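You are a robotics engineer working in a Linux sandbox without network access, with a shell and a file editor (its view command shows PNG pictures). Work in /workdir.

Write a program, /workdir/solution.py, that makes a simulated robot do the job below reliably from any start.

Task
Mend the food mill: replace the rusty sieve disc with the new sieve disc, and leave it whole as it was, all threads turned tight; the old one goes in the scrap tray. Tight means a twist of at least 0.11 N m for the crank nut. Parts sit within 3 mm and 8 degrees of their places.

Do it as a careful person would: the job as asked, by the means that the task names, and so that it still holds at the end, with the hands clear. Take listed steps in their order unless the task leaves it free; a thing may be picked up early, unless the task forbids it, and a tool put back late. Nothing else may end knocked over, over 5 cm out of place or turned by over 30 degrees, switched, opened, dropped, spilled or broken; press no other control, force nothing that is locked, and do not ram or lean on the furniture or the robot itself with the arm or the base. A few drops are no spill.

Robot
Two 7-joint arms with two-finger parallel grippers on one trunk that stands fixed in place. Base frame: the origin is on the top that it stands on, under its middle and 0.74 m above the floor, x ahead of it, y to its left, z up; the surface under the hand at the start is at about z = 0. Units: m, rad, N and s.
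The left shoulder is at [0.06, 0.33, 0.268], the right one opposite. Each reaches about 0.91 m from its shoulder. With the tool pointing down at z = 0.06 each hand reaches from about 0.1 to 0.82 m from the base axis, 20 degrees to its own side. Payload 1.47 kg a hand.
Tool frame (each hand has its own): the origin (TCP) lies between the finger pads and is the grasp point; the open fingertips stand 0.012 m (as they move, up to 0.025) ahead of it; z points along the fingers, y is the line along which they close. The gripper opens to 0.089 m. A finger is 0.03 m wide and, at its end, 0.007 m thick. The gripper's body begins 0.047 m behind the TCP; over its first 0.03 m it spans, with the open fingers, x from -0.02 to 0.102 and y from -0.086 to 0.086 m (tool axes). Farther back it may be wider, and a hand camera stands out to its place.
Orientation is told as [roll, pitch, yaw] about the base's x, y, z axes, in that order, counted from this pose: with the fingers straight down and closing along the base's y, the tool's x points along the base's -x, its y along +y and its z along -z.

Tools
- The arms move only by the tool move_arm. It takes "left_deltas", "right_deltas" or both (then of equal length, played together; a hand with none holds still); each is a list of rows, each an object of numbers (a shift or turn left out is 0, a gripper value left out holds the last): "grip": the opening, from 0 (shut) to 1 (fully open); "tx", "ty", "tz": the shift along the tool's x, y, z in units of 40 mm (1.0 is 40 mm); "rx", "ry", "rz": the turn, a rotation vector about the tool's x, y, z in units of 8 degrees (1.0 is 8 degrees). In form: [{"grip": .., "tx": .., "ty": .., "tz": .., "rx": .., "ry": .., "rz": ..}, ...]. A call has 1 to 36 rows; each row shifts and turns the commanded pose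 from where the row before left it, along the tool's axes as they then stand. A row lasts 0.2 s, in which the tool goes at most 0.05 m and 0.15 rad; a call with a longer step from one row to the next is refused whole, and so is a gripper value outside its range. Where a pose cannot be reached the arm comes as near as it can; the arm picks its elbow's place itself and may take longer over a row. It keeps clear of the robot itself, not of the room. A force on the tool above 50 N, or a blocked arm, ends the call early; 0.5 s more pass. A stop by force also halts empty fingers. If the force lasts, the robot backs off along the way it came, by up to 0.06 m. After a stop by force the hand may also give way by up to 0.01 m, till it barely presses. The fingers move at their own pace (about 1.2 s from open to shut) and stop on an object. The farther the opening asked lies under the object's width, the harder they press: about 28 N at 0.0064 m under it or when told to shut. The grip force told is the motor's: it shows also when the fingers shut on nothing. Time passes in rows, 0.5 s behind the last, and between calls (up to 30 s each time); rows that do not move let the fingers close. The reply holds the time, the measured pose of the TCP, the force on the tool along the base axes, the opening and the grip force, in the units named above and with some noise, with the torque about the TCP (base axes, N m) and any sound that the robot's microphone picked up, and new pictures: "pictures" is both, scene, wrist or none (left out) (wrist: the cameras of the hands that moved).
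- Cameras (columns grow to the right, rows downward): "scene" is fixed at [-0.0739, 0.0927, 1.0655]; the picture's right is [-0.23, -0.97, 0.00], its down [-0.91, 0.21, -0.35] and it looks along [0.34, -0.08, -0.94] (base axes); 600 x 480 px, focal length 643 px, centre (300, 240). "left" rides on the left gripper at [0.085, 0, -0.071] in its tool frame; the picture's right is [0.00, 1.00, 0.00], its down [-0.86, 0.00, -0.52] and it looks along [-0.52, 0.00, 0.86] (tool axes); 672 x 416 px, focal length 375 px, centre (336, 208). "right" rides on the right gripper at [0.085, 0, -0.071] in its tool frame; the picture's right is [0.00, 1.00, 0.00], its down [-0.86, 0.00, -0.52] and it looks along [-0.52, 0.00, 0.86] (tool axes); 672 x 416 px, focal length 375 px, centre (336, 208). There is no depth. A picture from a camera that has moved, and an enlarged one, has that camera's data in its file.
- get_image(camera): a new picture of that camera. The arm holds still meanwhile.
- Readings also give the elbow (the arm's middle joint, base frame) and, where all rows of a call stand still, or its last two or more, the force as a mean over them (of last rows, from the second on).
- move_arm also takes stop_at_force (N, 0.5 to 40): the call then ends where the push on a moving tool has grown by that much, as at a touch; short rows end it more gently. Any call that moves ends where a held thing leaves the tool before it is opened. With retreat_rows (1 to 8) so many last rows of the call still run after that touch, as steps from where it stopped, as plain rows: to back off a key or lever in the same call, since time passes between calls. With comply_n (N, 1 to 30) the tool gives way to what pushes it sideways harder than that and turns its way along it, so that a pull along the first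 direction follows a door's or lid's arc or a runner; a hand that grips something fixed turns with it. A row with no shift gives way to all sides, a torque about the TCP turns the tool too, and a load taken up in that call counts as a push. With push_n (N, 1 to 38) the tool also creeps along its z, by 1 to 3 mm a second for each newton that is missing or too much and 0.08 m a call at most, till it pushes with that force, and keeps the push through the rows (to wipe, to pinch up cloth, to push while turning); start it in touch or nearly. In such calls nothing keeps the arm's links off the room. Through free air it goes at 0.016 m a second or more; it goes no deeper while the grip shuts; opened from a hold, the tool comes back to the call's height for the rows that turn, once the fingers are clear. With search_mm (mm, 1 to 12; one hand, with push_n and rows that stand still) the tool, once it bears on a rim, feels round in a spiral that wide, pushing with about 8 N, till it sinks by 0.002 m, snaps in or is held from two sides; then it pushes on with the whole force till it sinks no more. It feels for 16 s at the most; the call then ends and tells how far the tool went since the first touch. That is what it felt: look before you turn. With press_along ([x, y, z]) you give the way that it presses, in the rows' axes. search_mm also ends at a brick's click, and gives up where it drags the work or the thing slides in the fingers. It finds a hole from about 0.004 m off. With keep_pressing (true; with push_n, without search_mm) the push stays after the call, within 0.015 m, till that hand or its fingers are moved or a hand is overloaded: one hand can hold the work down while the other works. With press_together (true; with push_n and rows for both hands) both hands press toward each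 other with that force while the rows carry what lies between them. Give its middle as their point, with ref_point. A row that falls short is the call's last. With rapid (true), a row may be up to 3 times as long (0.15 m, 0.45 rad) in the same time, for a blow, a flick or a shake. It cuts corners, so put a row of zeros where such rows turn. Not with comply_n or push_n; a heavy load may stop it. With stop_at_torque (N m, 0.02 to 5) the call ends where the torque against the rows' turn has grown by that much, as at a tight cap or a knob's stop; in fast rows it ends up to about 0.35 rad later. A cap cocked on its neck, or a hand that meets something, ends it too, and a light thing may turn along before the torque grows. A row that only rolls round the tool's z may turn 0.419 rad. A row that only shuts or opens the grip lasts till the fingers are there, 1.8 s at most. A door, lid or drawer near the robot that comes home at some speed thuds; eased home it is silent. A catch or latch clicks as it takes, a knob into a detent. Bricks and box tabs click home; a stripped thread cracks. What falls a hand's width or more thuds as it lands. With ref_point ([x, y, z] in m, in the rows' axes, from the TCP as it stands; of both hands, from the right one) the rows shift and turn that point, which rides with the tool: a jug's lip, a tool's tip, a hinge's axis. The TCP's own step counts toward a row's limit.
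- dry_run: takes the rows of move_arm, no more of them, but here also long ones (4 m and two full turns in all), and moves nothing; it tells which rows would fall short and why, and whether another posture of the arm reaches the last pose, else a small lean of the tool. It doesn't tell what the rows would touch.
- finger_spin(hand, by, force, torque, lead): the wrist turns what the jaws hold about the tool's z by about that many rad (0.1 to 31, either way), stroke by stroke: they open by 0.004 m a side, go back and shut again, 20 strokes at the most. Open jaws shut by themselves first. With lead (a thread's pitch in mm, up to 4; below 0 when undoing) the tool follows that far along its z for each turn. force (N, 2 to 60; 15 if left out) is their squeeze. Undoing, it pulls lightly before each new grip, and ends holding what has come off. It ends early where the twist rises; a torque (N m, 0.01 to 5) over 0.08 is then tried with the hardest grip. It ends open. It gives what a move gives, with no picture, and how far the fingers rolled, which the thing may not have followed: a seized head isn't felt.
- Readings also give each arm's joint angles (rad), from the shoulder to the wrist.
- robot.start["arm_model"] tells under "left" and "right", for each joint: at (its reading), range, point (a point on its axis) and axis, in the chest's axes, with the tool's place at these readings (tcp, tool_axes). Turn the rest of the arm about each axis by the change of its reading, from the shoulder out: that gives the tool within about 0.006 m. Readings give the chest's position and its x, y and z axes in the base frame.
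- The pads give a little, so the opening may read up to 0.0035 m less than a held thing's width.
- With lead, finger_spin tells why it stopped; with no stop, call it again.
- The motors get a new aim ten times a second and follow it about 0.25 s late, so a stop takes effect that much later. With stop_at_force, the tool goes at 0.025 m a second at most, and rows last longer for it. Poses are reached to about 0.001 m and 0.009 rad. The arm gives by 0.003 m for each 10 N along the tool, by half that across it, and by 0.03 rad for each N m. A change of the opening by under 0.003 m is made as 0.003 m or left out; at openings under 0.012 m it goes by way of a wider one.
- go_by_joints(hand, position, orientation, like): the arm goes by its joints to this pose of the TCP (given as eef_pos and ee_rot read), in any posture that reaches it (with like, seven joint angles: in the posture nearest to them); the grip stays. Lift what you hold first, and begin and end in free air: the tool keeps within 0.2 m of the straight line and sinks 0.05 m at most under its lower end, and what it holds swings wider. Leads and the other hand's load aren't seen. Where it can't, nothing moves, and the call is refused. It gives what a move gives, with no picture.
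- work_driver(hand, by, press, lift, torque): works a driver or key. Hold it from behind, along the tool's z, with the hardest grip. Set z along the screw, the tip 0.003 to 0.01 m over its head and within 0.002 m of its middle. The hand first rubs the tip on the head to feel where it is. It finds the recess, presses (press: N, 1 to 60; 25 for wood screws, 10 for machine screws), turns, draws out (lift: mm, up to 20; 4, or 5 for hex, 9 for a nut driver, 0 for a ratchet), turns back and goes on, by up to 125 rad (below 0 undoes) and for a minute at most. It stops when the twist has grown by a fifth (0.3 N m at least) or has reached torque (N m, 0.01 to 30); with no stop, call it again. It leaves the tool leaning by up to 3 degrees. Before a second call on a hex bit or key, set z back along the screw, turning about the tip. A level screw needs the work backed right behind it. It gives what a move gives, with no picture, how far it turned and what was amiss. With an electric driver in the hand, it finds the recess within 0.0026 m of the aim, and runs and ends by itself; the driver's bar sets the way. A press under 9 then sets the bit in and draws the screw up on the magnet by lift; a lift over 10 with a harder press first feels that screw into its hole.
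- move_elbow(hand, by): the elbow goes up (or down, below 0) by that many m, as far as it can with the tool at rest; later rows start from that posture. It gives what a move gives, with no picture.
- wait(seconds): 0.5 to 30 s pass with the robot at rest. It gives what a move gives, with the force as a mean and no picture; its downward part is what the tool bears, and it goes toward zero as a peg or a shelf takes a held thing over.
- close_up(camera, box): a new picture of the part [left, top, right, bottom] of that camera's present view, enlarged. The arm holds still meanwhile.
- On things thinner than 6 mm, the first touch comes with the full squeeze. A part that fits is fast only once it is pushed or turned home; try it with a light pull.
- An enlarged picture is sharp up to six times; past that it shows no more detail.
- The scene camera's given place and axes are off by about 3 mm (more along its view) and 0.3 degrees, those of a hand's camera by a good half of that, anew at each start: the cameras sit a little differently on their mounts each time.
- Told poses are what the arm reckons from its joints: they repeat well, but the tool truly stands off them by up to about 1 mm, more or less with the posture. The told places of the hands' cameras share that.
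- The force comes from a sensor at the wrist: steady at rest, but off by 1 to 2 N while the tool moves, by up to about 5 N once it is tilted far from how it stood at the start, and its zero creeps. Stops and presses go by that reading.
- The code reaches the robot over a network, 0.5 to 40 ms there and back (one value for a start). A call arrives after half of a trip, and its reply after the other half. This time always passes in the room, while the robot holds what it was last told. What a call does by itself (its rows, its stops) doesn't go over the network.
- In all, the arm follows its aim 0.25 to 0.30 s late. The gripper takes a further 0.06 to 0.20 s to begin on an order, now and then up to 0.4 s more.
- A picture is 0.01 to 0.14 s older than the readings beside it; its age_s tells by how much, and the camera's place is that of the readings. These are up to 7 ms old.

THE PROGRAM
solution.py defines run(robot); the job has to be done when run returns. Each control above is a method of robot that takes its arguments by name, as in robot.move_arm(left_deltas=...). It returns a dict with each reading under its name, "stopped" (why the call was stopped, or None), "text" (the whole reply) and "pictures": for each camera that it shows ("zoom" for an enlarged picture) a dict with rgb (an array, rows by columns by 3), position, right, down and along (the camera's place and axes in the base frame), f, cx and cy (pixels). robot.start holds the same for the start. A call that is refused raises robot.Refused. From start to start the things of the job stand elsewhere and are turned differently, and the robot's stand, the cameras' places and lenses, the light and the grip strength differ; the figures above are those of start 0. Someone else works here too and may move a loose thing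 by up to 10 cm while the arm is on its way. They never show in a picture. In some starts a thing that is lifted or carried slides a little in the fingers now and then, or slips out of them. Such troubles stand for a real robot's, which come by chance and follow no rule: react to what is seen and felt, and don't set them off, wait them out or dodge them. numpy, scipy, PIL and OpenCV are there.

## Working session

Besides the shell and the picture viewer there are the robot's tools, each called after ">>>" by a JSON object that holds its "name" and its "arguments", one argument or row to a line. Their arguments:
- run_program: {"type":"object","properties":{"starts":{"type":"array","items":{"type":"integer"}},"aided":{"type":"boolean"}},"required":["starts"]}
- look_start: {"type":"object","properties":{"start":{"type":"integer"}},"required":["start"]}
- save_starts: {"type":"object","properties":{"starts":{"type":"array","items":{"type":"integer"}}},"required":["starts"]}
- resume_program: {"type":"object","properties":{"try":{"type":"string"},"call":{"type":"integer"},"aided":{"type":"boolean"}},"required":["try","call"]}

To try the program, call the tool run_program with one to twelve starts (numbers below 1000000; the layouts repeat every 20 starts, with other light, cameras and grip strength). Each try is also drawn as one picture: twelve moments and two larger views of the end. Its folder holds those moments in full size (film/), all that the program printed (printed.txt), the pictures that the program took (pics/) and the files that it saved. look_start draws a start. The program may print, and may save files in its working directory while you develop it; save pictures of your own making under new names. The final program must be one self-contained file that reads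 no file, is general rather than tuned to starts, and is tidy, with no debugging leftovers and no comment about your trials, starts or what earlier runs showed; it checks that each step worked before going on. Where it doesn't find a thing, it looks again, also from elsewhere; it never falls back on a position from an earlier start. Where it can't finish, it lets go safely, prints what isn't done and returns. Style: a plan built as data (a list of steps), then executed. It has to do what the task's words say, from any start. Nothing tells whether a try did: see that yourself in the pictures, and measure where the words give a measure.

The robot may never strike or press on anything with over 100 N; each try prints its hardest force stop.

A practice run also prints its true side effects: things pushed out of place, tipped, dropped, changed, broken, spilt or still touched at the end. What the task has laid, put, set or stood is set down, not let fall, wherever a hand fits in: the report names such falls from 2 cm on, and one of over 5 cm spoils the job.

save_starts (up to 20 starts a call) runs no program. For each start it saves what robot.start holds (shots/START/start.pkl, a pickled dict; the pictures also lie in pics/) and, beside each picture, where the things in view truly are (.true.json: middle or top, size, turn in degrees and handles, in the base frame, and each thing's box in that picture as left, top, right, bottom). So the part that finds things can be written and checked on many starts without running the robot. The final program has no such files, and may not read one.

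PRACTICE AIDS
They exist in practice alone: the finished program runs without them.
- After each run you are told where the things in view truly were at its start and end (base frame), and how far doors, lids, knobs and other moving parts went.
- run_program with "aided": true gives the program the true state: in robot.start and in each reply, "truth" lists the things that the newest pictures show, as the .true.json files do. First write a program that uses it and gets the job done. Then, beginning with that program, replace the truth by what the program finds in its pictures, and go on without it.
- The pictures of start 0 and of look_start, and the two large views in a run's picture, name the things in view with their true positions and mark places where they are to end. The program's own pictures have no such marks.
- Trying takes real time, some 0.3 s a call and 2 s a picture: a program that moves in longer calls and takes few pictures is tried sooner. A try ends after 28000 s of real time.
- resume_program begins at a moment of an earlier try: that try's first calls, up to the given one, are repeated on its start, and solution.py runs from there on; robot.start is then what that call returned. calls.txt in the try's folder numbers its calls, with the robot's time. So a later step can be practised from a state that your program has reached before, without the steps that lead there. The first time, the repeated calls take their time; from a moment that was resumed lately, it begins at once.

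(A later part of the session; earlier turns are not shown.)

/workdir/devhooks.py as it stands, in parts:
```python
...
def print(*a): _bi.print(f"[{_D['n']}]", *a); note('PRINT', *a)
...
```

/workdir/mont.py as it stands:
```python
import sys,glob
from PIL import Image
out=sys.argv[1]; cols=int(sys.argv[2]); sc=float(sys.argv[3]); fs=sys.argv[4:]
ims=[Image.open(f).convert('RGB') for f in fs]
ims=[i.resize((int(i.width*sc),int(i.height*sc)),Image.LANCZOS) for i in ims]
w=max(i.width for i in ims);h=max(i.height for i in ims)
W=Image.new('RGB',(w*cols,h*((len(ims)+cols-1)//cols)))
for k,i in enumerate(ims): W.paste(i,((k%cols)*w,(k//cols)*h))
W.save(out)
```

```bash
cd /workdir; cat src/h_scene.py; cat devhooks.py
```

```text
# ---------------------------------------------------------------- knowing what is where

VIEWPOINTS = [((0.38, 0.30), 0.5), ((0.33, 0.22), 1.4), ((0.38, 0.5), 2.6)]     # place, mirrored for the right hand, and roll
MORE_VIEWPOINTS = [((0.36, 0.02), 0.9), ((0.26, 0.1), 4.4)]
SEARCH_PLACES = [(0.3, 0.0), (0.32, -0.35), (0.32, 0.35), (0.6, -0.3), (0.6, 0.3), (0.25, -0.62), (0.25, 0.62)]


def stands(pose):
    """Whether a thing stands upright on the table or on the tray's floor."""
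    return pose.tilt < 0.12 and pose.p[2] < TRAY_FLOOR + 0.003


class Scene:
    """What is known of the things, and the ways of looking that keep it up to date."""

    def __init__(self, robot):
        link, self.table = Link(robot), Table()
        self.left, self.right = Hand(link, 'left', self.table), Hand(link, 'right', self.table)
        self.working = None     # the hand in use; the other one rests
        self.mill = None        # its pose, with the origin on the table
        self.seats = {part: Pose(part.seat_z * UP) for part in (OLD_DISC, *STACK)}
        self.fitted = {}        # the parts on the post; their poses, like the seats, in the mill's frame
        self.lying = {}         # the poses of the loose things
        self.lost = {}          # the last known poses of the things that have to be looked for
        self.shunned = []       # places where something unknown lies

    def pose_of(self, thing):
        return self.mill @ self.fitted[thing] if thing in self.fitted else self.lying[thing]

    def middle_of(self, thing):
        return self.pose_of(thing).apply(thing.shape.middle)

    def neighbours(self, part, gap):
        """The other loose things that come within gap of the part's middle, nearest first."""
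        gaps = {other: apart(self.middle_of(other), self.middle_of(part)) - other.radius for other in self.lying if other is not part}
        return sorted((other for other in gaps if gaps[other] < gap), key=gaps.get)

    def forget(self, thing):
        self.fitted.pop(thing, None)
        self.lying.pop(thing, None)

    def lose(self, thing, pose):
        self.forget(thing)
        self.lost[thing] = pose

    def put(self, thing, pose):
        """Notes where a thing is: on the post, standing, or however it has come to lie."""
        self.forget(thing)
        self.lost.pop(thing, None)
        if apart(pose.p, self.mill.p) < 0.004 and pose.tilt < 0.45 and pose.p[2] > 0.02:
            self.fitted[thing] = self.mill.inverse() @ pose
        elif stands(pose):
            self.lying[thing] = Pose.at(at_height(pose.p, TRAY_FLOOR * self.over_tray(pose.p)), pose.yaw)
        else:
            self.lying[thing] = pose

    def over_tray(self, point, margin=0.0):
        return TRAY in self.lying and bool(np.abs(self.lying[TRAY].inverse().apply(point)[:2]).max() < 0.078 - margin)

    def over_mill(self, point):
        return apart(point, self.mill.p) < RIM_RADIUS + 0.01

    def in_the_way(self, hand, but=None):
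        """The shapes, with their poses, that may hide something from this hand's camera."""
        shapes = [(part.shape, self.pose_of(part)) for part in self.fitted if part is not but]
        return shapes + [(RIM, self.mill)] + ([(hand.part.shape, hand.pose @ hand.hold)] if hand.part else [])

    def footprints(self, tall_only=False):
        circles = [(self.mill.p, RIM_RADIUS if tall_only else 0.11)]
        circles += [(self.mill.apply([-x, 0, 0]), 0.015) for x in (0.11, 0.14, 0.17, 0.195)]
        circles += [(place, 0.02) for place in self.shunned if not tall_only]
        return circles + [(self.middle_of(thing), thing.radius) for thing in self.lying if thing is PADDLE or not tall_only]

    def relief(self, but=None):
        """What may be in the way; of a part on the post, only the loose things."""
        self.table.explain(self.footprints())
        things = self.lying if but in self.fitted else (*self.fitted, *self.lying)
        clouds = [self.pose_of(thing).apply(thing.shape.cloud) for thing in things if thing is not but]
        return Relief(self.table, np.vstack(clouds + [self.mill.apply(MILL_CLOUD)] * (but not in self.fitted)))

    # -------- looking

    def look(self, hand):
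        picture = hand.link.call('get_image', camera=hand.name)['pictures'][hand.name]
        view = View(picture, hand.pose, hand.opening, hand.mount or Pose(), hand.palette)
        hand.palette = view.palette
        if not hand.part:
            self.table.take_in(view)
        log_view(self, hand, view)  #D
        return view

    def view_from(self, hand, pose):
        """A view from that pose, or from as near to it as the arm gets."""
        with suppress(OutOfReach):
            hand.travel(pose, opening=None if hand.part else FULL_OPENING)
        return self.look(hand)

    def overviews(self, hand, viewpoints):
        return (self.view_from(hand, hand.over((x, y * hand.side), 0.42, roll, LOOK_DOWN)) for (x, y), roll in viewpoints)

    def views_round(self, hand, place, z):
        """Three views of the place, from different sides."""
        point = hand.base + np.clip(apart(place, hand.base), 0.26, 0.58) * heading(hand.bearing(place))
        rolls = (1.3, 3.1, 4.9) if hand.easy_roll < np.pi else (4.9, 3.1, 1.3)
        return (self.view_from(hand, hand.over(point, z, roll, 0.15 if z < 0.3 else 0.35)) for roll in rolls)

    def survey(self):
        views, middle = [], np.array([0.32, 0.0, 0.0])
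        for viewpoints in (VIEWPOINTS, MORE_VIEWPOINTS):
            for hand in (self.left, self.right):
                self.use(hand, calibrated=False)
                views += self.overviews(hand, viewpoints)
            centre = find_rim(views, middle, 0.4)
            yaw = None if centre is None else find_handle(views, centre)
            found = {thing: max((find_standing(view, thing, middle, 0.6) for view in views), key=lambda fit: fit[0])[1]
                     for thing in (TRAY, NEW_DISC)}
            if yaw is not None and all(found.values()):
                self.mill, self.lying = Pose.at(centre, yaw), found
                self.table.explain(self.footprints())
                return
        raise Trouble('the mill, the tray and the new disc are not all to be seen')

    def use(self, hand, calibrated=True):
        """Gets the other hand out of the way."""
        (self.left if hand is self.right else self.right).rest()
        self.working = hand
        if calibrated and hand.mount is None:
            self.calibrate(hand)

    def calibrate(self, hand):
        """Looks at the mill's rim from all sides, to learn how the camera sits on the hand."""
        views = []
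        for roll, z in ((0.8, 0.24), (2.35, 0.175), (3.9, 0.22), (5.45, 0.175)):
            hand.travel(hand.over(self.mill.p, z, roll), opening=0.05)
            views.append(self.look(hand))
            if self.track_mill(hand, views[-1]) > 0.015:
                raise Trouble('the mill has moved')
        mount, centre = calibrate(views, self.mill.p)
        note('mount', hand.name, mount.p * 1e3, np.degrees(mount.lean), [round(quality([view], RIM, Pose(centre)), 2) for view in views])  #D
        yaw = find_handle(views, centre)
        if yaw is None or min(quality([view], RIM, Pose(centre)) for view in views) < 0.6:
            raise Trouble('the views of the mill do not agree')
        hand.mount, self.mill = mount, Pose.at(centre, yaw)
        return views

    def study_mill(self):
        """Notes how the crank and the paddle stand, to put them back the same way."""
        hand = self.right
        self.use(hand, calibrated=False)
        views = self.calibrate(hand)
        self.fitted = {part: self.seats[part] for part in (OLD_DISC, NUT)}
        guesses = [self.mill @ Pose.at(CRANK.seat_z * UP, yaw) for yaw in yaws_of(CRANK, 0.08)]
        score, crank = locate(views, CRANK.shape, guesses, (0.002, 0.002, 0), FLAT, self.in_the_way(hand))
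        note('crank', score, crank.p, np.degrees(crank.yaw))  #D
        if score < 0.36:
            raise Trouble('the crank is not to be seen on the mill')
        self.fitted[CRANK] = self.seats[CRANK] = Pose.at(CRANK.seat_z * UP, crank.yaw - self.mill.yaw)
        seats = [Pose.at(PADDLE.seat_z * UP, self.seats[CRANK].yaw + k * np.pi / 2) for k in range(4)]
        note('paddle', [round(quality(views, PADDLE.shape, self.mill @ seat, self.in_the_way(hand)), 2) for seat in seats])  #D
        self.seats[PADDLE] = max(seats, key=lambda seat: quality(views, PADDLE.shape, self.mill @ seat, self.in_the_way(hand)))
        self.fitted[PADDLE] = self.seats[PADDLE]

    def track_mill(self, hand, view):
        """Brings the mill's pose up to date, with more views if need be; tells by how much its place changed."""
        before = self.mill.p
        centre = find_rim([view], before, 0.014, self.in_the_way(hand), depth=0.0 if hand.mount else 0.008)
        if centre is not None:
            yaw = find_handle([view], centre, self.in_the_way(hand))
            self.mill = Pose.at(centre, self.mill.yaw if yaw is None else yaw)
            compare('food mill bowl', self.mill)  #D
            return apart(centre, before)
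        for view in chain(self.views_round(hand, before, 0.32), self.overviews(hand, VIEWPOINTS + MORE_VIEWPOINTS)):
            centre = find_rim([view], before, 0.25, self.in_the_way(hand)[-1:])
            yaw = None if centre is None else find_handle([view], centre, self.in_the_way(hand)[-1:])
            if yaw is not None:
                self.mill = Pose.at(centre, yaw)
                return np.inf
        raise Trouble('the mill is not to be seen')

    def track(self, hand, view, thing):
        """Brings the pose of a standing or fitted thing up to date; tells by how much it changed."""
        if thing in self.fitted:
            return self.track_mill(hand, view)
        before = self.lying[thing]
        _, pose = find_standing(view, thing, before.p, 0.16, self.in_the_way(hand), before)
        if pose is None:
            self.lose(thing, before)
            self.seek(thing)
            return np.inf
        compare(thing.name, pose)  #D
        self.lying[thing] = pose if thing.period else Pose(pose.p, before.R)
        return apart(pose.p, before.p) + (0.03 * abs(wrap(pose.yaw - before.yaw, thing.period)) if thing.period else 0)

    def seek(self, thing):
        """Looks for a lost thing: closely where it was last, and then all over the table, until it is sure."""
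        last, best = self.lost[thing], (0, None)
        for place, z in [(last.p, 0.24), (last.p, 0.42)] + [(at_height(place, 0.0), 0.42) for place in SEARCH_PLACES]:
            spare, pose = self.look_for(thing, place, z, last)
            for _ in range(3):
                if pose is not None and thing is not TRAY and (z > 0.3 or apart(pose.p, place) > 0.05):
                    place, z = pose.p, 0.24
                    spare, pose = self.look_for(thing, place, z, pose)
            best = max(best, (spare, pose), key=lambda fit: fit[0])
            if spare > 0.1:
                break
        if best[1] is None:
            raise Trouble(f'the {thing.name} is not to be seen')
        compare(thing.name, best[1])  #D
        self.put(thing, best[1])

    def look_for(self, thing, place, z, guess):
        hand = min((self.left, self.right), key=lambda hand: hand.discomfort(place) + 0.05 * (hand is not self.working) - bool(hand.part))
        self.use(hand)
        outward = (place - self.mill.p) * (1, 1, 0)
        under_rim = 0.03 < np.linalg.norm(outward) < 0.16 and place[2] < 0.06 and not in_bowl(place - self.mill.p, 0.0)
        views = list(self.views_round(hand, self.mill.p + 0.17 * outward / np.linalg.norm(outward) if under_rim else place, z))
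        if apart(place, self.mill.p) < 0.1:
            self.track_mill(hand, views[-1])
        return self.make_out(hand, views, thing, place, z, guess)

    def make_out(self, hand, views, thing, place, z, guess):
        for part in (CRANK, PADDLE):        # a knock may have turned them
            if part in self.fitted and apart(place, self.mill.p) < 0.3:
                pose = find_near(views, part, self.pose_of(part), self.in_the_way(hand, but=part), loose=part is CRANK)
                if pose:
                    self.fitted[part] = Pose(self.fitted[part].p, self.mill.R.T @ pose.R)
        others = self.in_the_way(hand) + [(other.shape, pose) for other, pose in self.lying.items()]
        if thing is TRAY:
            return max((find_standing(view, thing, place, z, others) for view in views), key=lambda fit: fit[0])
        views = [view.kept_to(self.table.ground(), self.mill) for view in views]
        return find_fallen(views, thing, place, z, self.mill, others, self.table.headroom(), [guess, self.mill @ self.seats[thing]])

    def see_in_place(self, hand, view, part, loose=False):
        """Checks that the part is close to where it should be, and notes where exactly."""
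        others = self.in_the_way(hand, but=part)
        pose = find_near([view], part, self.pose_of(part), others, loose)
        if pose is None and part in self.lying:     # one edge may rest on something
            pose = find_near([view], part, self.pose_of(part), others, loose=True)
        if pose is None:
            self.lose(part, self.pose_of(part))
            raise Trouble(f'the {part.name} is not where it was expected')
        compare(part.name, pose)  #D
        if part in self.fitted:
            self.fitted[part] = self.mill.inverse() @ pose
        else:
            self.lying[part] = pose
        if part is CRANK and part in self.fitted:       # the paddle turns with it
            self.fitted[PADDLE] = Pose.at(PADDLE.seat_z * UP, self.fitted[CRANK].yaw + self.seats[PADDLE].yaw - self.seats[CRANK].yaw)
        return pose

    def see_hold(self, hand, view):
        """Notes how the part sits in the fingers; tells whether it could be seen."""
        hold = find_held(view, hand.part, hand.hold)
        hand.hold = hold or hand.hold
        compare(hand.part.name, hold and hand.pose @ hold)  #D
        return hold is not None




# ======== development hooks
import pickle as _pk, traceback as _tb, time as _time
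np.set_printoptions(suppress=True, precision=4, linewidth=200)
_D = dict(n=0, t=0.0, truth={}, views=[], job=None, maps=[], pics=0)
_NAMES = {'new sieve disc': 'sieve disc', 'paddle': 'mill paddle', 'crank': 'mill crank'}
def _fmt(x):
    if isinstance(x, (float, np.floating)): return round(float(x), 4)
    if isinstance(x, np.ndarray): return x.round(4 if np.abs(x).max() < 1 else 1)
    return x
import builtins as _bi
def note(*a):
    with open('log.txt', 'a') as f: _bi.print(f"  [{_D['n']} {_D['t']:.0f}s]", *map(_fmt, a), file=f)
def print(*a): _bi.print(f"[{_D['n']}]", *a); note('PRINT', *a)
def log_call(link, control, arguments, reply):
    _D['n'] += 1; _D['t'] = reply.get('t', _D['t'])
    if reply.get('stopped') and 'asked' not in reply['stopped']: note('STOP', control, reply['stopped'])
    for k in reply:
        if 'sound' in k or 'hear' in k: print('SOUND', reply[k])
    if control == 'dry_run' and 'fall short' in reply['text']: note('dry', reply['text'][:230].replace(chr(10), ' '))
    if control == 'get_image': _D['truth'] = {t['name']: t for t in reply.get('truth') or []}
def log_view(job, hand, view):
    _D['job'] = job
    P = lambda p: None if p is None else (p.p.copy(), p.R.copy())
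    _D['views'].append(dict(n=_D['n'], hand=hand.name, pose=P(hand.pose), opening=hand.opening, mount=P(hand.mount), tint=hand.palette, part=hand.part and hand.part.name,
                            hold=P(hand.hold), mill=P(job.mill), fitted={k.name: P(v) for k, v in job.fitted.items()}, lying={k.name: P(v) for k, v in job.lying.items()}, truth=_D['truth'], joints=hand.reading('joint angles'), lost={k.name: P(v) for k, v in job.lost.items()}))
    _pk.dump(_D['views'], open('views.pkl', 'wb'))
def log_map(job, spot, cost):
    note('spot', spot, cost)
    im = np.dstack([job.table.known * 200] * 3).astype(np.uint8)
    for c, r in job.footprints(): im[job.table.distance(c) < r] = (200, 100, 0)
    im[job.table.distance(spot) < 0.02] = (0, 0, 255)
    cv2.imwrite(f"map{_D['n']}.png", cv2.resize(im.transpose(1, 0, 2)[::-1, ::-1], None, fx=4, fy=4, interpolation=cv2.INTER_NEAREST))
def compare(name, pose):
    t = _D['truth'].get(_NAMES.get(name, name))
    if not t or 'centre' not in t or pose is None: return
    off = {'crank': (0.0317, 0, 0.0168), 'paddle': (0.009, 0, 0.034), 'food mill bowl': (-0.0513, 0.0085, 0.059), 'crank nut': (0, 0, 0.0085)}.get(name, (0, 0, 0.01))
    a = np.radians(t['yaw'])
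    c = Pose.at(pose.p, a + (0 if name in ('crank', 'paddle', 'food mill bowl') else 0)).apply(off) if name != 'crank' else pose.apply(off)
    note('   truth', name, 'err mm', ((c - t['centre']) * 1e3).round(1), 'yaw', round(np.degrees(pose.yaw), 1), t['yaw'], 'tilt', round(np.degrees(pose.tilt), 1), t['tilt'], 'at', t['centre'])
_run = run
def run(robot):
    try: _run(robot)
    except Exception: _tb.print_exc(); print(_tb.format_exc())
    note('end')
import io as _io, base64 as _b64, zlib as _zl
_THINGS = {t.name: t for t in (TRAY, OLD_DISC, NEW_DISC, PADDLE, CRANK, NUT)}
_RESUME = None
def trace(e):
    if not isinstance(e, Trouble): print(_tb.format_exc())
def snapshot(job, step, attempt=0):
    _D['step'] = step
    class P(_pk.Pickler):
        def persistent_id(self, o):
            if isinstance(o, Thing): return ('T', o.name)
            if isinstance(o, Link): return ('L',)
            if isinstance(o, Hand): return ('H', o.name)
            if isinstance(o, Pose): return ('P', o.p.tolist(), o.R.tolist())
            if isinstance(o, Table): return ('M', np.packbits(o.known).tobytes())
    f = _io.BytesIO(); P(f).dump((PLAN.index(step) if step in PLAN else -1, _D['n'], job.__dict__, job.left.__dict__, job.right.__dict__))
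    open(f"state_{_D['n']}.txt", 'w').write(_b64.b64encode(_zl.compress(f.getvalue())).decode())
def skip(job, number):
    global _RESUME
    if _RESUME is None: return False
    if isinstance(_RESUME, str):
        class U(_pk.Unpickler):
            def persistent_load(self, i):
                if i[0] == 'T': return _THINGS[i[1]]
                if i[0] == 'L': return job.left.link
                if i[0] == 'H': return hands[i[1]]
                if i[0] == 'P': return Pose(np.array(i[1]), np.array(i[2]))
                t = Table(); t.known = np.unpackbits(np.frombuffer(i[1], np.uint8))[:t.known.size].reshape(t.known.shape).astype(bool); return t
        hands = dict(left=job.left, right=job.right)
        _RESUME, _D['n'], j, l, r = U(_io.BytesIO(_zl.decompress(_b64.b64decode(_RESUME)))).load()
        job.__dict__.update(j); job.left.__dict__.update(l); job.right.__dict__.update(r); job.left.table = job.right.table = job.table
    if number < _RESUME: return True
    _RESUME = None
    return False
_FITS = []
def note_fit(score, count=None, pose=None, rests=True):
    if pose is not None: return _FITS.append((score, count, pose)) if rests else None
    L = sorted(_FITS, key=lambda f: -(f[0] - score) * f[1]); _FITS.clear(); out = []
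    for s, c, p in L:
        if all(np.linalg.norm(p.p - q.p) > 0.008 or np.linalg.norm(p.R[:, 2] - q.R[:, 2]) > 0.5 for _, _, q in out): out.append((s, c, p))
    return ' '.join(f"{s:.2f}x{c:.0f}@({p.p[0]:.3f},{p.p[1]:.3f},{p.p[2]:.3f})/{np.degrees(p.tilt):.0f}" for s, c, p in out[:3])
```

```bash
cd /workdir; cat src/c_things.py; ls runs/054_start300/pics | head -150 | tr '\n' ' '
```

```text
# ---------------------------------------------------------------- the things of the job
# Each has its origin on its axis, level with its underside. The mill's handle points along its -x.

RIM_Z, RIM_RADIUS, POST_TOP, PITCH = 0.0922, 0.0919, 0.119, 0.00125
MILL_FEET = [0.099 * heading(angle) + 0.008 * UP for angle in np.radians([90, 210, 330])]
HANDLE_BOX = (-0.207, -0.012, 0.07), (-0.095, 0.012, 0.093)
BLADES = [Pose.at((0, 0, 0.0128), k * 2 * np.pi / 3) @ Pose(R=turned([0.748, 0, 0])) for k in range(3)]
TRAY_FLOOR = 0.004
ROBOT_FEET = [(0.06, 0.33), (0.06, -0.33), (0.0, 0.0)]
PADS = np.array([0, 0, -0.019])     # where the pads meet a part, in the hand's frame


def wall_radius(z):
    return np.interp(z, (0.032, RIM_Z), (0.061, 0.0877))


def in_bowl(points, margin):
    """Which of the points, counted from the foot of the mill's axis, lie in or over its bowl."""
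    return (points[..., 2] > 0.03) & (np.hypot(points[..., 0], points[..., 1]) < wall_radius(points[..., 2]) + margin)


def rim_shape():
    shape = Shape((0, 0, RIM_Z))
    shape.solids.append(lambda p: (np.abs(np.hypot(p[..., 0], p[..., 1]) - wall_radius(p[..., 2]) - 0.002) < 0.002)
                        & (np.abs(p[..., 2] - 0.06) < 0.031))
    shape.circle(RIM_RADIUS, RIM_Z, 110)
    shape.circle(0.0867, RIM_Z, 110)
    shape.cylinder(0.004, 0.03, POST_TOP)
    return shape


def handle_shape():
    shape = Shape((0, 0, RIM_Z))
    shape.tube(0.011, (-0.115, 0, 0.0815), (-0.198, 0, 0.0815), 16)
    for y in (-0.01, 0.01):
        shape.line((-0.093, y, 0.0833), (-0.111, y, 0.0833), 4)
    return shape


def mill_cloud():
    """Points all over the empty mill."""
    bowl = [ring(radius, np.interp(radius, (0.061, 0.0877), (0.032, RIM_Z)), 300) for radius in np.arange(0.054, 0.092, 0.0015)]
    feet = [foot + lattice((-0.008, -0.008, 0), (0.008, 0.008, 0), 0.002) for foot in MILL_FEET]
    legs = [np.linspace(foot, at_height(0.65 * foot, 0.04), 20) + offset for foot in MILL_FEET for offset in ring(0.002, 0.0, 6)]
    bar = lattice((-0.054, -0.006, 0.032), (0.054, 0.006, 0.032), 0.002)
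    post = lattice((-0.005, -0.005, 0.032), (0.005, 0.005, POST_TOP), 0.002)
    return np.vstack([*bowl, *feet, *legs, bar, post, lattice(*HANDLE_BOX, 0.003)])


def tray_shape():
    shape = Shape((0, 0, 0.02))
    shape.square(0.0798, 0.02, 24)
    shape.square(0.0772, 0.02, 16)
    shape.underside.square(0.0798, 0.0, 4)
    shape.box((-0.078, -0.078, 0.0), (0.078, 0.078, TRAY_FLOOR))
    return shape


def disc_shape():
    shape = Shape((0, 0, 0.008))
    shape.circle(0.059, 0.0034, 90)
    shape.circle(0.0109, 0.0036, 16)
    shape.circle(0.0109, 0.02, 24)
    shape.circle(0.0044, 0.02, 12)
    shape.tube(0.0109, (0, 0, 0.0036), (0, 0, 0.02), 4)
    shape.underside.circle(0.059, 0.0, 90)
    shape.underside.circle(0.0045, 0.0, 12)
    shape.cylinder(0.0585, 0.0003, 0.0031)
    shape.cylinder(0.0106, 0.0003, 0.0197)
    return shape


def paddle_shape():
    shape = Shape((0, 0, 0.03))
    shape.circle(0.015, 0.0171, 20)
    shape.circle(0.015, 0.0256, 30)
    shape.tube(0.015, (0, 0, 0.0171), (0, 0, 0.0256), 3)
    shape.tube(0.01095, (0, 0, 0.0256), (0, 0, 0.0577), 10)
    shape.circle(0.01095, 0.0577, 24)
    shape.square(0.0073, 0.0577, 5)
    shape.square(0.0073, 0.0681, 9)
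    shape.circle(0.00443, 0.0681, 12)
    for corner in ring(0.0073 * np.sqrt(2), 0.0577, 4):
        shape.line(corner, at_height(corner, 0.0681), 3)
    shape.cylinder(0.0146, 0.0171, 0.0253)
    shape.cylinder(0.0106, 0.025, 0.0574)
    shape.box((-0.007, -0.007, 0.057), (0.007, 0.007, 0.0678))
    for blade in BLADES:
        corners = blade.apply([(0.0143, -0.0074, 0), (0.0513, -0.0175, 0), (0.0513, 0.0159, 0), (0.0143, 0.0153, 0)])
        for a, b, count in zip(corners, corners[1:], (12, 9, 12)):
            shape.line(a, b, count)
        shape.box((0.0143, -0.007, -0.0006), (0.05, 0.014, 0.0006), blade)
    shape.twins = [Pose.at((0, 0, 0), way * 2 * np.pi / 3) for way in (-1, 1)]
    return shape


def crank_shape():
    shape = Shape((0.03, 0, 0.01))
    shape.circle(0.0163, 0.0014, 30)
    shape.circle(0.0164, 0.014, 44)
    shape.tube(0.0164, (0, 0, 0.0014), (0, 0, 0.014), 4)
    shape.square(0.008, 0.014, 8)
    shape.underside.square(0.008, 0.0, 8)
    for y in (-0.008, 0.008):
        shape.line((0.012, y, 0.004), (0.068, y, 0.004), 14)
        shape.underside.line((0.012, y, 0.0), (0.073, y, 0.0), 14)
    shape.underside.line((0.0735, -0.008, 0.0), (0.0735, 0.008, 0.0), 5)
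    shape.tube(0.0128, (0.066, 0, 0.02), (0.066, 0, 0.03), 4)
    shape.circle(0.0114, 0.0327, 14, x=0.066)
    shape.cylinder(0.0159, 0.0017, 0.0137)
    shape.cylinder(0.0118, 0.016, 0.0305, x=0.066)
    shape.cylinder(0.0065, 0.0003, 0.017, x=0.066)
    shape.box((0, -0.0077, 0.0003), (0.073, 0.0077, 0.0037))
    return shape


def nut_shape():
    shape = Shape((0, 0, 0.0085))
    shape.circle(0.0143, 0.017, 40)
    shape.circle(0.0143, 0.0036, 24)
    shape.circle(0.0043, 0.016, 10)
    shape.circle(0.0053, 0.017, 10)
    shape.tube(0.0146, (0, 0, 0.0036), (0, 0, 0.017), 5)
    shape.circle(0.012, 0.0, 24)
    shape.tube(0.012, (0, 0, 0.0), (0, 0, 0.0036), 2)
    shape.underside.circle(0.0043, 0.0, 12)
    shape.cylinder(0.0135, 0.004, 0.0157)
    shape.cylinder(0.0115, 0.0004, 0.004)
    return shape


@dataclass
class Hold:
    """A way to hold a part."""
    pose: Pose              # the part's, in the hand's frame
    width: float            # between the fingers
    cost: float
    spread: float = 0.018   # how much wider they are opened
    slant: float = 0.0      # by how much the part is out of line until they shut

    @property
    def opening(self):
        return self.width + self.spread

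    def grasp(self, pose):
        """The hand's pose for taking the part that has this pose."""
        return pose @ (Pose(PADS) @ Pose(R=turned([self.slant, 0, 0])) @ Pose(-PADS) @ self.pose if self.slant else self.pose).inverse()


def grips_round(centre, width, count=42):
    """Grips, as (centre, line of closing, width), from all sides across an upright cylinder."""
    return [(np.array(centre), heading(angle), width) for angle in np.linspace(0.5 * np.pi, 2.5 * np.pi, count, endpoint=False)]


def grips_on_faces(centres, width, frame=Pose()):
    return [(frame.apply(centre), side * frame.R[:, 2], width) for centre in centres for side in (-1, 1)]


def holds_by(grips, swings, shifts, cost=0.0):
    """The holds that come of swinging a part about the line of closing and shifting it between the pads."""
    holds, easiest_up = [], turned([0, -0.28, 0]) @ UP      # the hand can lean farther with its camera upward
    for centre, closing, width in grips:
        back = heading(0) if abs(closing[2]) == 1 else (UP - closing[2] * closing) / np.sqrt(1 - closing[2] ** 2)
        for swing in swings:
            R = turned([0, swing, 0]) @ np.array([np.cross(closing, back), closing, back])
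            beyond_righting = max(0.0, np.arccos(np.clip(R[:, 2] @ easiest_up, -1, 1)) - 0.8)
            holds += [Hold(Pose(PADS + shift - R @ centre, R), width,
                           cost + 0.5 * Pose(R=R).tilt + 1.5 * beyond_righting + 15 * np.linalg.norm(shift)) for shift in shifts]
    return holds


def rim_pinches():
    """Holds for a disc that stands on its hub, where the hand cannot come in level."""
    holds = holds_by(grips_on_faces(ring(0.048, 0.0018, 24), 0.003), np.radians(np.arange(7.5, 360, 15)), [-0.003 * UP], 1.0)
    return [replace(hold, slant=slant, cost=hold.cost + 3 * abs(slant) - 2)
            for hold in holds if hold.pose.p[2] < -0.0695 for slant in (-0.92, -0.84, -0.76, 0.76, 0.84, 0.92)]


@dataclass(eq=False)
class Thing:
    name: str
    shape: Shape
    radius: float           # round the shape's middle
    fill: float             # the share of that circle that it covers
    colour: str
    patch: np.ndarray       # points on it that have that colour
    least: float            # the quality from which on a fit counts
    period: float = 0.0     # the turn after which it looks the same; 0 if it is round
    grips: list = ()        # those that it is fitted with
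    other_grips: list = ()
    other_holds: list = ()
    seat_z: float = 0.0     # its underside's height in the mill
    entry_z: float = POST_TOP   # that height where it begins to slide on
    play: float = 0.0012    # how far it may be off there
    least_fallen: float = 0.28  # like least, for the evidence of how it has fallen
    overturned: Pose = field(default_factory=Pose)      # its pose upside down, where that looks much the same from above

    @cached_property
    def true_holds(self):
        return holds_by(self.grips, (0, -0.17, 0.17), [np.zeros(3)])

    @cached_property
    def all_holds(self):
        swings = np.radians(np.arange(0, 360, 12))
        shifts = [np.array([x, 0, z]) for x in (0, -0.008, 0.008) + (-0.013, 0.013) * (self.radius < 0.052) for z in (0, -0.003, 0.006)]
        grips = self.grips[::2] if len(self.grips) > 2 else self.grips
        return [*holds_by(grips, swings, shifts), *holds_by(self.other_grips, swings, shifts, 0.3), *self.other_holds]

    def is_held_true(self, pose):
        """Whether it can be fitted with this pose in the hand's frame."""
        return pose.tilt < 0.3 and bool(np.all(np.abs(pose.apply(self.grips[0][0]) - PADS) < (0.012, 0.004, 0.012)))


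OVERTURNED = Pose(R=turned([np.pi, 0, 0]))
RIM, HANDLE, MILL_CLOUD = rim_shape(), handle_shape(), mill_cloud()
TRAY = Thing('scrap tray', tray_shape(), 0.11, 0.65, 'yellow', tray_shape().points[::2] * [0.99, 0.99, 1], 0.5, np.pi / 2)
OLD_DISC, NEW_DISC = (Thing(name, disc_shape(), 0.06, 0.9, colour, ring(0.045, 0.0035, 40), least, 0.0,
                            grips_round((0, 0, 0.013), 0.0215), grips_on_faces(ring(0.048, 0.0018, 24), 0.003), rim_pinches(),
                            seat_z=0.032, least_fallen=least - 0.06, overturned=OVERTURNED)
                      for name, colour, least in (('rusty sieve disc', 'rust', 0.38), ('new sieve disc', 'grey', 0.5)))
PADDLE = Thing('paddle', paddle_shape(), 0.055, 0.25, 'any', ring(0.006, 0.068, 8), 0.42, 2 * np.pi,
               grips_round((0, 0, 0.045), 0.0218), [grip for blade in BLADES for grip in grips_on_faces([(0.04, 0, 0)], 0.002, blade)],
               seat_z=0.036, entry_z=POST_TOP - 0.018)
CRANK = Thing('crank', crank_shape(), 0.05, 0.25, 'red', ring(0.005, 0.03, 8, x=0.066), 0.52, 2 * np.pi,
              grips_round((0, 0, 0.009), 0.0329, 2),
              grips_round((0, 0, 0.009), 0.0329, 18) + grips_round((0.066, 0, 0.025), 0.0252, 18)
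              + grips_round((0.035, 0, 0.002), 0.016, 2) + grips_round((0.045, 0, 0.002), 0.016, 2)
              + grips_on_faces([(0, 0, 0.007)], 0.014) + grips_on_faces([(0.035, 0, 0.002)], 0.004),
              seat_z=0.094, entry_z=0.104, play=0.0006, overturned=Pose.at(0.018 * UP, pitch=-0.26) @ OVERTURNED)
CRANK_HUB = replace(CRANK, colour='any', patch=ring(0.012, 0.007, 8))       # for finding it where its knob is hidden
NUT = Thing('crank nut', nut_shape(), 0.017, 0.8, 'black', ring(0.01, 0.017, 12), 0.4, 0.0,
            grips_round((0, 0, 0.0085), 0.0287), grips_on_faces([(0, 0, 0.0085)], 0.017),
            seat_z=0.1087, least_fallen=0.14, overturned=OVERTURNED.raised(0.017))
STACK = (NEW_DISC, PADDLE, CRANK, NUT)


000_left.json 000_left.png 000_right.json 000_right.png 000_scene.json 000_scene.png 006_left.json 006_left.png 009_left.json 009_left.png 011_left.json 011_left.png 015_right.json 015_right.png 018_right.json 018_right.png 020_right.json 020_right.png 023_right.json 023_right.png 025_right.json 025_right.png 029_right.json 029_right.png 032_right.json 032_right.png 036_right.json 036_right.png 040_right.json 040_right.png 1037_right.json 1037_right.png 1043_right.json 1043_right.png 1047_right.json 1047_right.png 1050_right.json 1050_right.png 1054_right.json 1054_right.png 1100_right.json 1100_right.png 1106_right.json 1106_right.png 1110_right.json 1110_right.png 1113_right.json 1113_right.png 1117_right.json 1117_right.png 1159_right.json 1159_right.png 115_right.json 115_right.png 1165_right.json 1165_right.png 1169_right.json 1169_right.png 1173_right.json 1173_right.png 1177_right.json 1177_right.png 1225_right.json 1225_right.png 122_right.json 122_right.png 1231_right.json 1231_right.png 1235_right.json 1235_right.png 1238_right.json 1238_right.png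 1242_right.json 1242_right.png 126_right.json 126_right.png 1291_right.json 1291_right.png 1297_right.json 1297_right.png 1301_right.json 1301_right.png 1304_right.json 1304_right.png 1308_right.json 1308_right.png 131_right.json 131_right.png 1356_right.json 1356_right.png 1362_right.json 1362_right.png 1366_right.json 1366_right.png 1369_right.json 1369_right.png 1373_right.json 1373_right.png 1418_right.json 1418_right.png 1424_right.json 1424_right.png 1428_right.json 1428_right.png 1431_right.json 1431_right.png 1435_right.json 1435_right.png 144_right.json 144_right.png 1482_right.json 1482_right.png 1488_right.json 1488_right.png 1492_right.json 1492_right.png 1495_right.json 1495_right.png 1499_right.json 1499_right.png 151_right.json 151_right.png 1537_right.json 1537_right.png 1543_right.json 1543_right.png 1548_right.json 1548_right.png 1551_right.json 1551_right.png 1555_right.json 1555_right.png 1601_right.json 1601_right.png 1607_right.json 1607_right.png 160_right.json 160_right.png 163_right.json 163_right.png 174_right.json 174_right.png 188_right.json 188_right.png 199_left.json 199_left.png 201_left.json 201_left.png 203_left.json 203_left.png 
```

```bash
cd /workdir; ls runs/054_start300/pics/*.png | xargs -n1 basename | sort -n | tr '\n' ' ' | cut -c1-1500; echo; P=runs/054_start300/pics; python3 mont.py a.png 2 1.0 $P/210_left.png $P/213_left.png $P/257_left.png $P/259_left.png 2>&1 | tail -1
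```

```text
000_left.png 000_right.png 000_scene.png 006_left.png 009_left.png 011_left.png 015_right.png 018_right.png 020_right.png 023_right.png 025_right.png 029_right.png 032_right.png 036_right.png 040_right.png 115_right.png 122_right.png 126_right.png 131_right.png 144_right.png 151_right.png 160_right.png 163_right.png 174_right.png 188_right.png 199_left.png 201_left.png 203_left.png 205_left.png 210_left.png 213_left.png 257_left.png 260_left.png 262_left.png 264_left.png 266_left.png 268_left.png 271_left.png 274_left.png 277_left.png 292_left.png 299_left.png 305_left.png 318_right.png 323_right.png 327_right.png 337_right.png 346_right.png 350_right.png 358_right.png 369_right.png 378_right.png 381_right.png 390_right.png 439_right.png 445_right.png 449_right.png 452_right.png 457_right.png 506_right.png 508_right.png 510_right.png 518_right.png 521_right.png 529_right.png 578_right.png 584_right.png 588_right.png 591_right.png 595_right.png 645_right.png 651_right.png 655_right.png 658_right.png 662_right.png 707_right.png 713_right.png 717_right.png 721_right.png 725_right.png 777_right.png 783_right.png 787_right.png 790_right.png 794_right.png 832_right.png 838_right.png 842_right.png 845_right.png 849_right.png 905_right.png 911_right.png 915_right.png 918_right.png 922_right.png 972_right.png 978_right.png 982_right.png 985_right.png 989_right.png 1037_right.png 1043_right.png 1047_right.png 1050_right.png 1054_right.png 1100_right.png 1106_right.png 1110_right.png 11

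FileNotFoundError: [Errno 2] No such file or directory: 'runs/054_start300/pics/259_left.png'
```

```bash
cd /workdir; P=runs/054_start300/pics; python3 mont.py a.png 2 1.0 $P/210_left.png $P/213_left.png $P/257_left.png $P/260_left.png $P/262_left.png $P/277_left.png 2>&1 | tail -1; python3 mont.py b.png 2 1.0 $P/381_right.png $P/390_right.png $P/439_right.png $P/445_right.png $P/452_right.png $P/457_right.png
```

```text
(no output)
```

View /workdir/a.png

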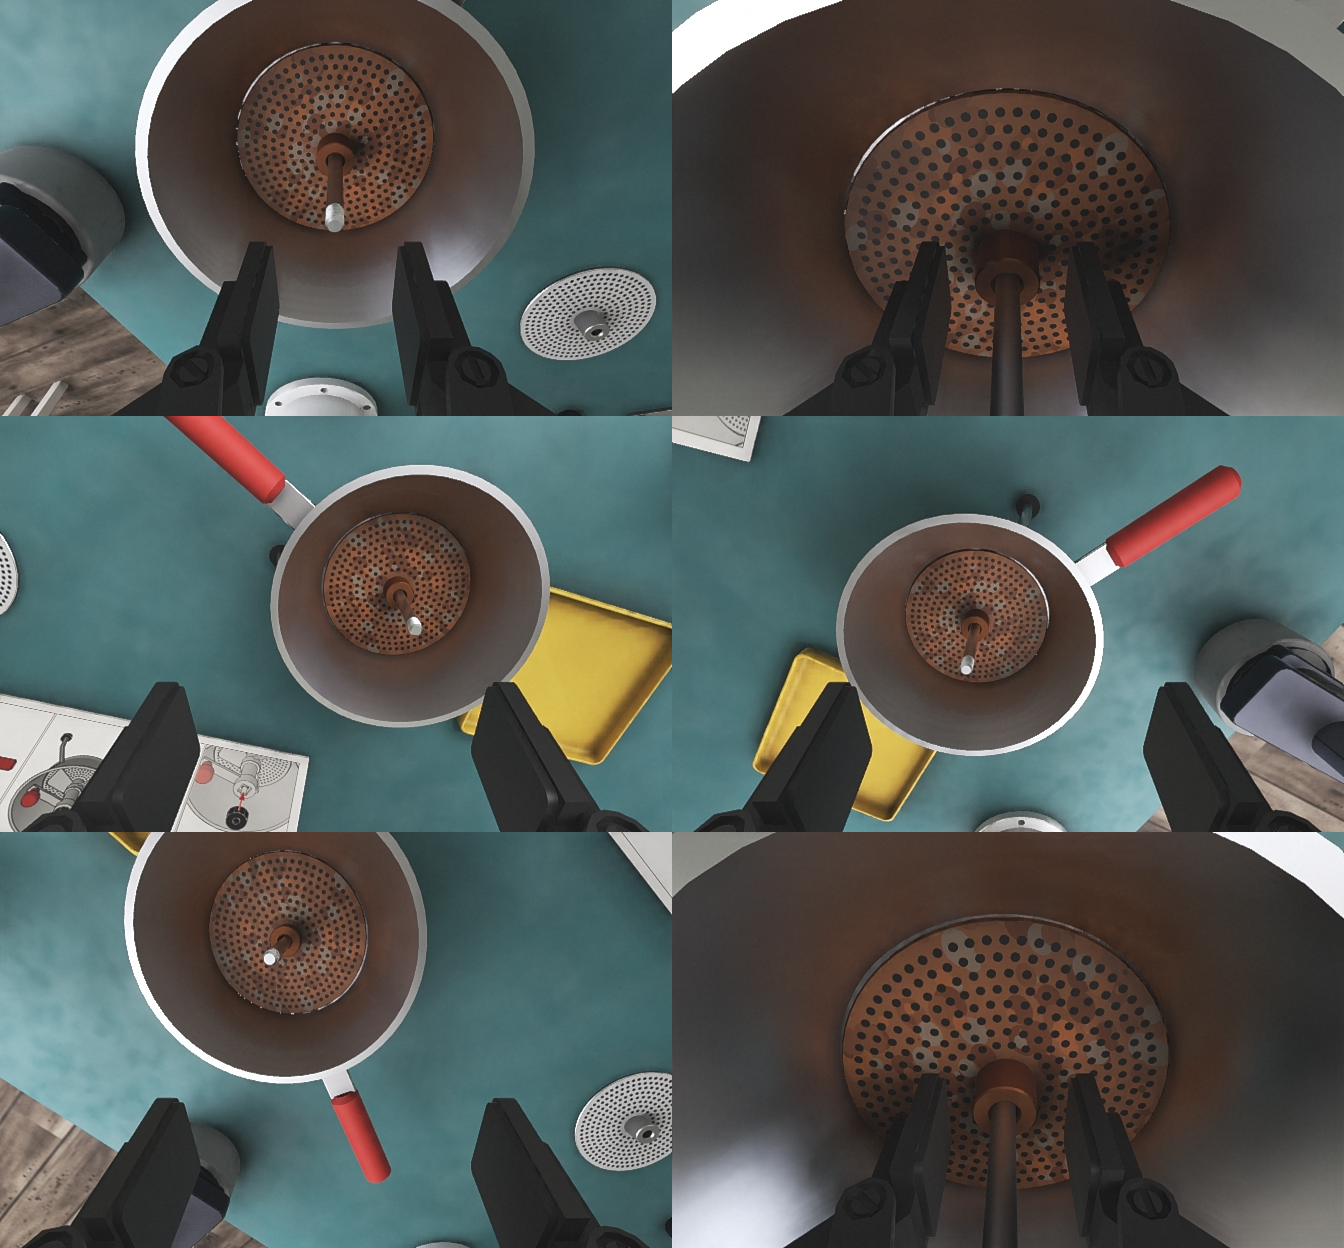

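View /workdir/b.png

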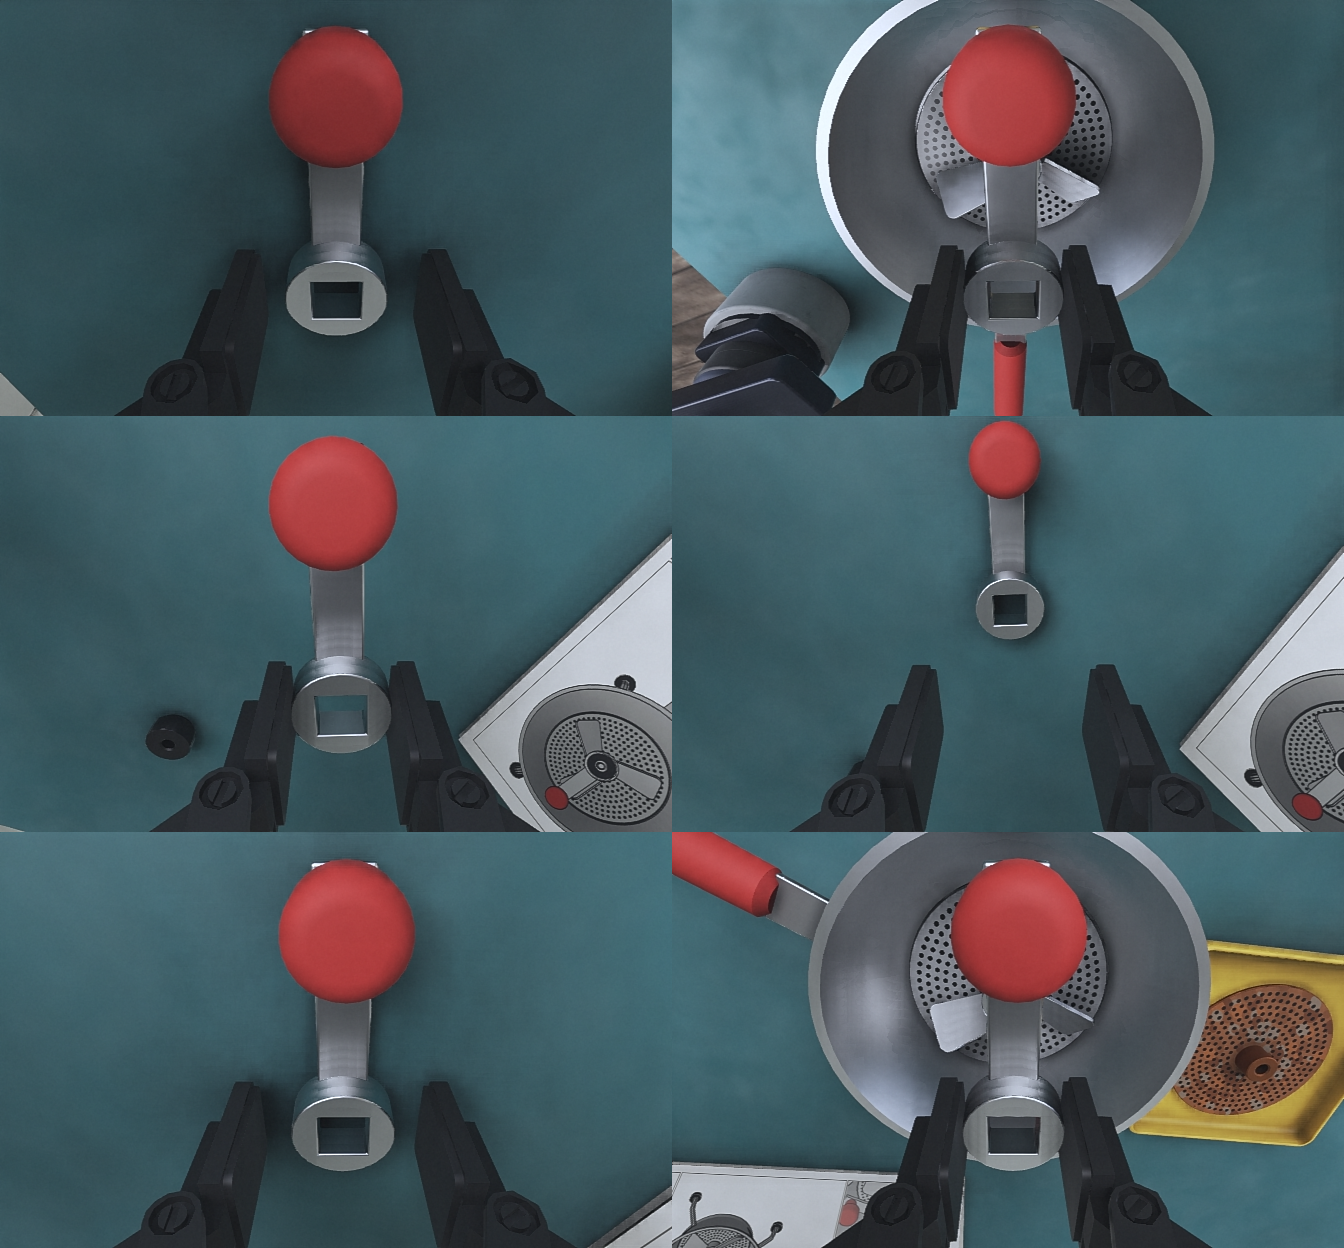

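```bash
cd /workdir; cat > solution.py <<'E'
import numpy as np
def show(tag, r):
    print(tag, r['t'], np.round(r['left_eef_pos'],4), np.round(r['left_ee_rot'],3), 'F', r['left_force'], 'T', r['left_wrist_torque'], r['left_opening'], r['left_finger_force'], r.get('stopped'))
def run(robot):
    show('start', robot.start)
    print(robot.start.get('text'))
    r = robot.get_image(camera='left')
    r = robot.get_image(camera='scene')
    for t in r.get('truth') or []: print(t['name'], t.get('centre'), t.get('yaw'), t.get('tilt'))
    show('wait', robot.wait(seconds=1))
E
cat mont.py; sed -n 1,116p src/a_head.py
```

```text
import sys,glob
from PIL import Image
out=sys.argv[1]; cols=int(sys.argv[2]); sc=float(sys.argv[3]); fs=sys.argv[4:]
ims=[Image.open(f).convert('RGB') for f in fs]
ims=[i.resize((int(i.width*sc),int(i.height*sc)),Image.LANCZOS) for i in ims]
w=max(i.width for i in ims);h=max(i.height for i in ims)
W=Image.new('RGB',(w*cols,h*((len(ims)+cols-1)//cols)))
for k,i in enumerate(ims): W.paste(i,((k%cols)*w,(k//cols)*h))
W.save(out)
"""Mends the food mill: takes it apart, swaps the sieve disc and builds it up again.

Everything is found in the pictures of the hand cameras, by fitting edge models of the things.
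Units are m, rad, N and s; places are in the robot's base frame. A hand's frame has its origin
at the TCP and the base's axes when the fingers point down: z runs from the fingers to the wrist,
y is the line along which they close, and the camera stands out towards -x.
"""
import copy
import re
from contextlib import suppress
from dataclasses import dataclass, field, replace
from functools import cache, cached_property
from itertools import chain

import cv2
import numpy as np
from scipy.spatial import ConvexHull
from scipy.spatial.transform import Rotation

UP = np.array([0.0, 0.0, 1.0])


class Trouble(Exception):
    """Something did not go as planned; the step may be tried again."""


# ---------------------------------------------------------------- geometry

def wrap(angle, period=2 * np.pi):
    return (angle + period / 2) % period - period / 2


def heading(angle):
    return np.array([np.cos(angle), np.sin(angle), 0.0])


def turned(vector):
    return Rotation.from_rotvec(vector).as_matrix()


def at_height(point, z):
    return np.array([point[0], point[1], z])


def apart(a, b):
    """Distance of two places as seen from above."""
    return float(np.hypot(a[0] - b[0], a[1] - b[1]))


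def ring(radius, z, count, x=0.0):
    angles = (np.arange(count) + 0.5) * 2 * np.pi / count
    return np.c_[x + radius * np.cos(angles), radius * np.sin(angles), np.full(count, z)]


def lattice(low, high, step):
    """Points that fill a box, at most step apart."""
    axes = [np.linspace(a, b, int(np.ceil(abs(b - a) / step)) + 1) for a, b in zip(low, high)]
    return np.stack(np.meshgrid(*axes), -1).reshape(-1, 3)


def spread_out(points, count):
    """The indices of so many of the points, each as far as can be from those before it."""
    chosen, gaps = [], np.full(len(points), np.inf)
    for _ in range(count):
        chosen.append(gaps.argmax())
        gaps = np.minimum(gaps, np.linalg.norm(points - points[chosen[-1]], axis=1))
    return chosen


@dataclass
class Pose:
    p: np.ndarray = field(default_factory=lambda: np.zeros(3))
    R: np.ndarray = field(default_factory=lambda: np.eye(3))

    @staticmethod
    def at(point, yaw=0.0, pitch=0.0):
        return Pose(np.array(point, float), turned(yaw * UP) @ turned([0, pitch, 0]))

    def __matmul__(self, other):
        return Pose(self.p + self.R @ other.p, self.R @ other.R)

    def inverse(self):
        return Pose(-self.R.T @ self.p, self.R.T)

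    def apply(self, points):
        return np.asarray(points) @ self.R.T + self.p

    def raised(self, by):
        return Pose(self.p + by * UP, self.R)

    def backed(self, by):
        """Shifted along its own z."""
        return Pose(self.p + by * self.R[:, 2], self.R)

    def nudged(self, step, pivot):
        """Shifted by step[:3] and turned by step[3:] (outer axes) about a point of its own."""
        R = turned(step[3:]) @ self.R
        return Pose(self.apply(pivot) + step[:3] - R @ pivot, R)

    def angle_to(self, other):
        return float(np.arccos(np.clip((np.trace(self.R.T @ other.R) - 1) / 2, -1, 1)))

    @property
    def yaw(self):
        return float(np.arctan2(self.R[1, 0] - self.R[0, 1], self.R[0, 0] + self.R[1, 1]))

    @property
    def lean(self):
        """The turn that is left without the yaw, as a rotation vector."""
        return Rotation.from_matrix(turned(-self.yaw * UP) @ self.R).as_rotvec()

    @property
    def tilt(self):
        return float(np.arccos(np.clip(self.R[2, 2], -1, 1)))
```

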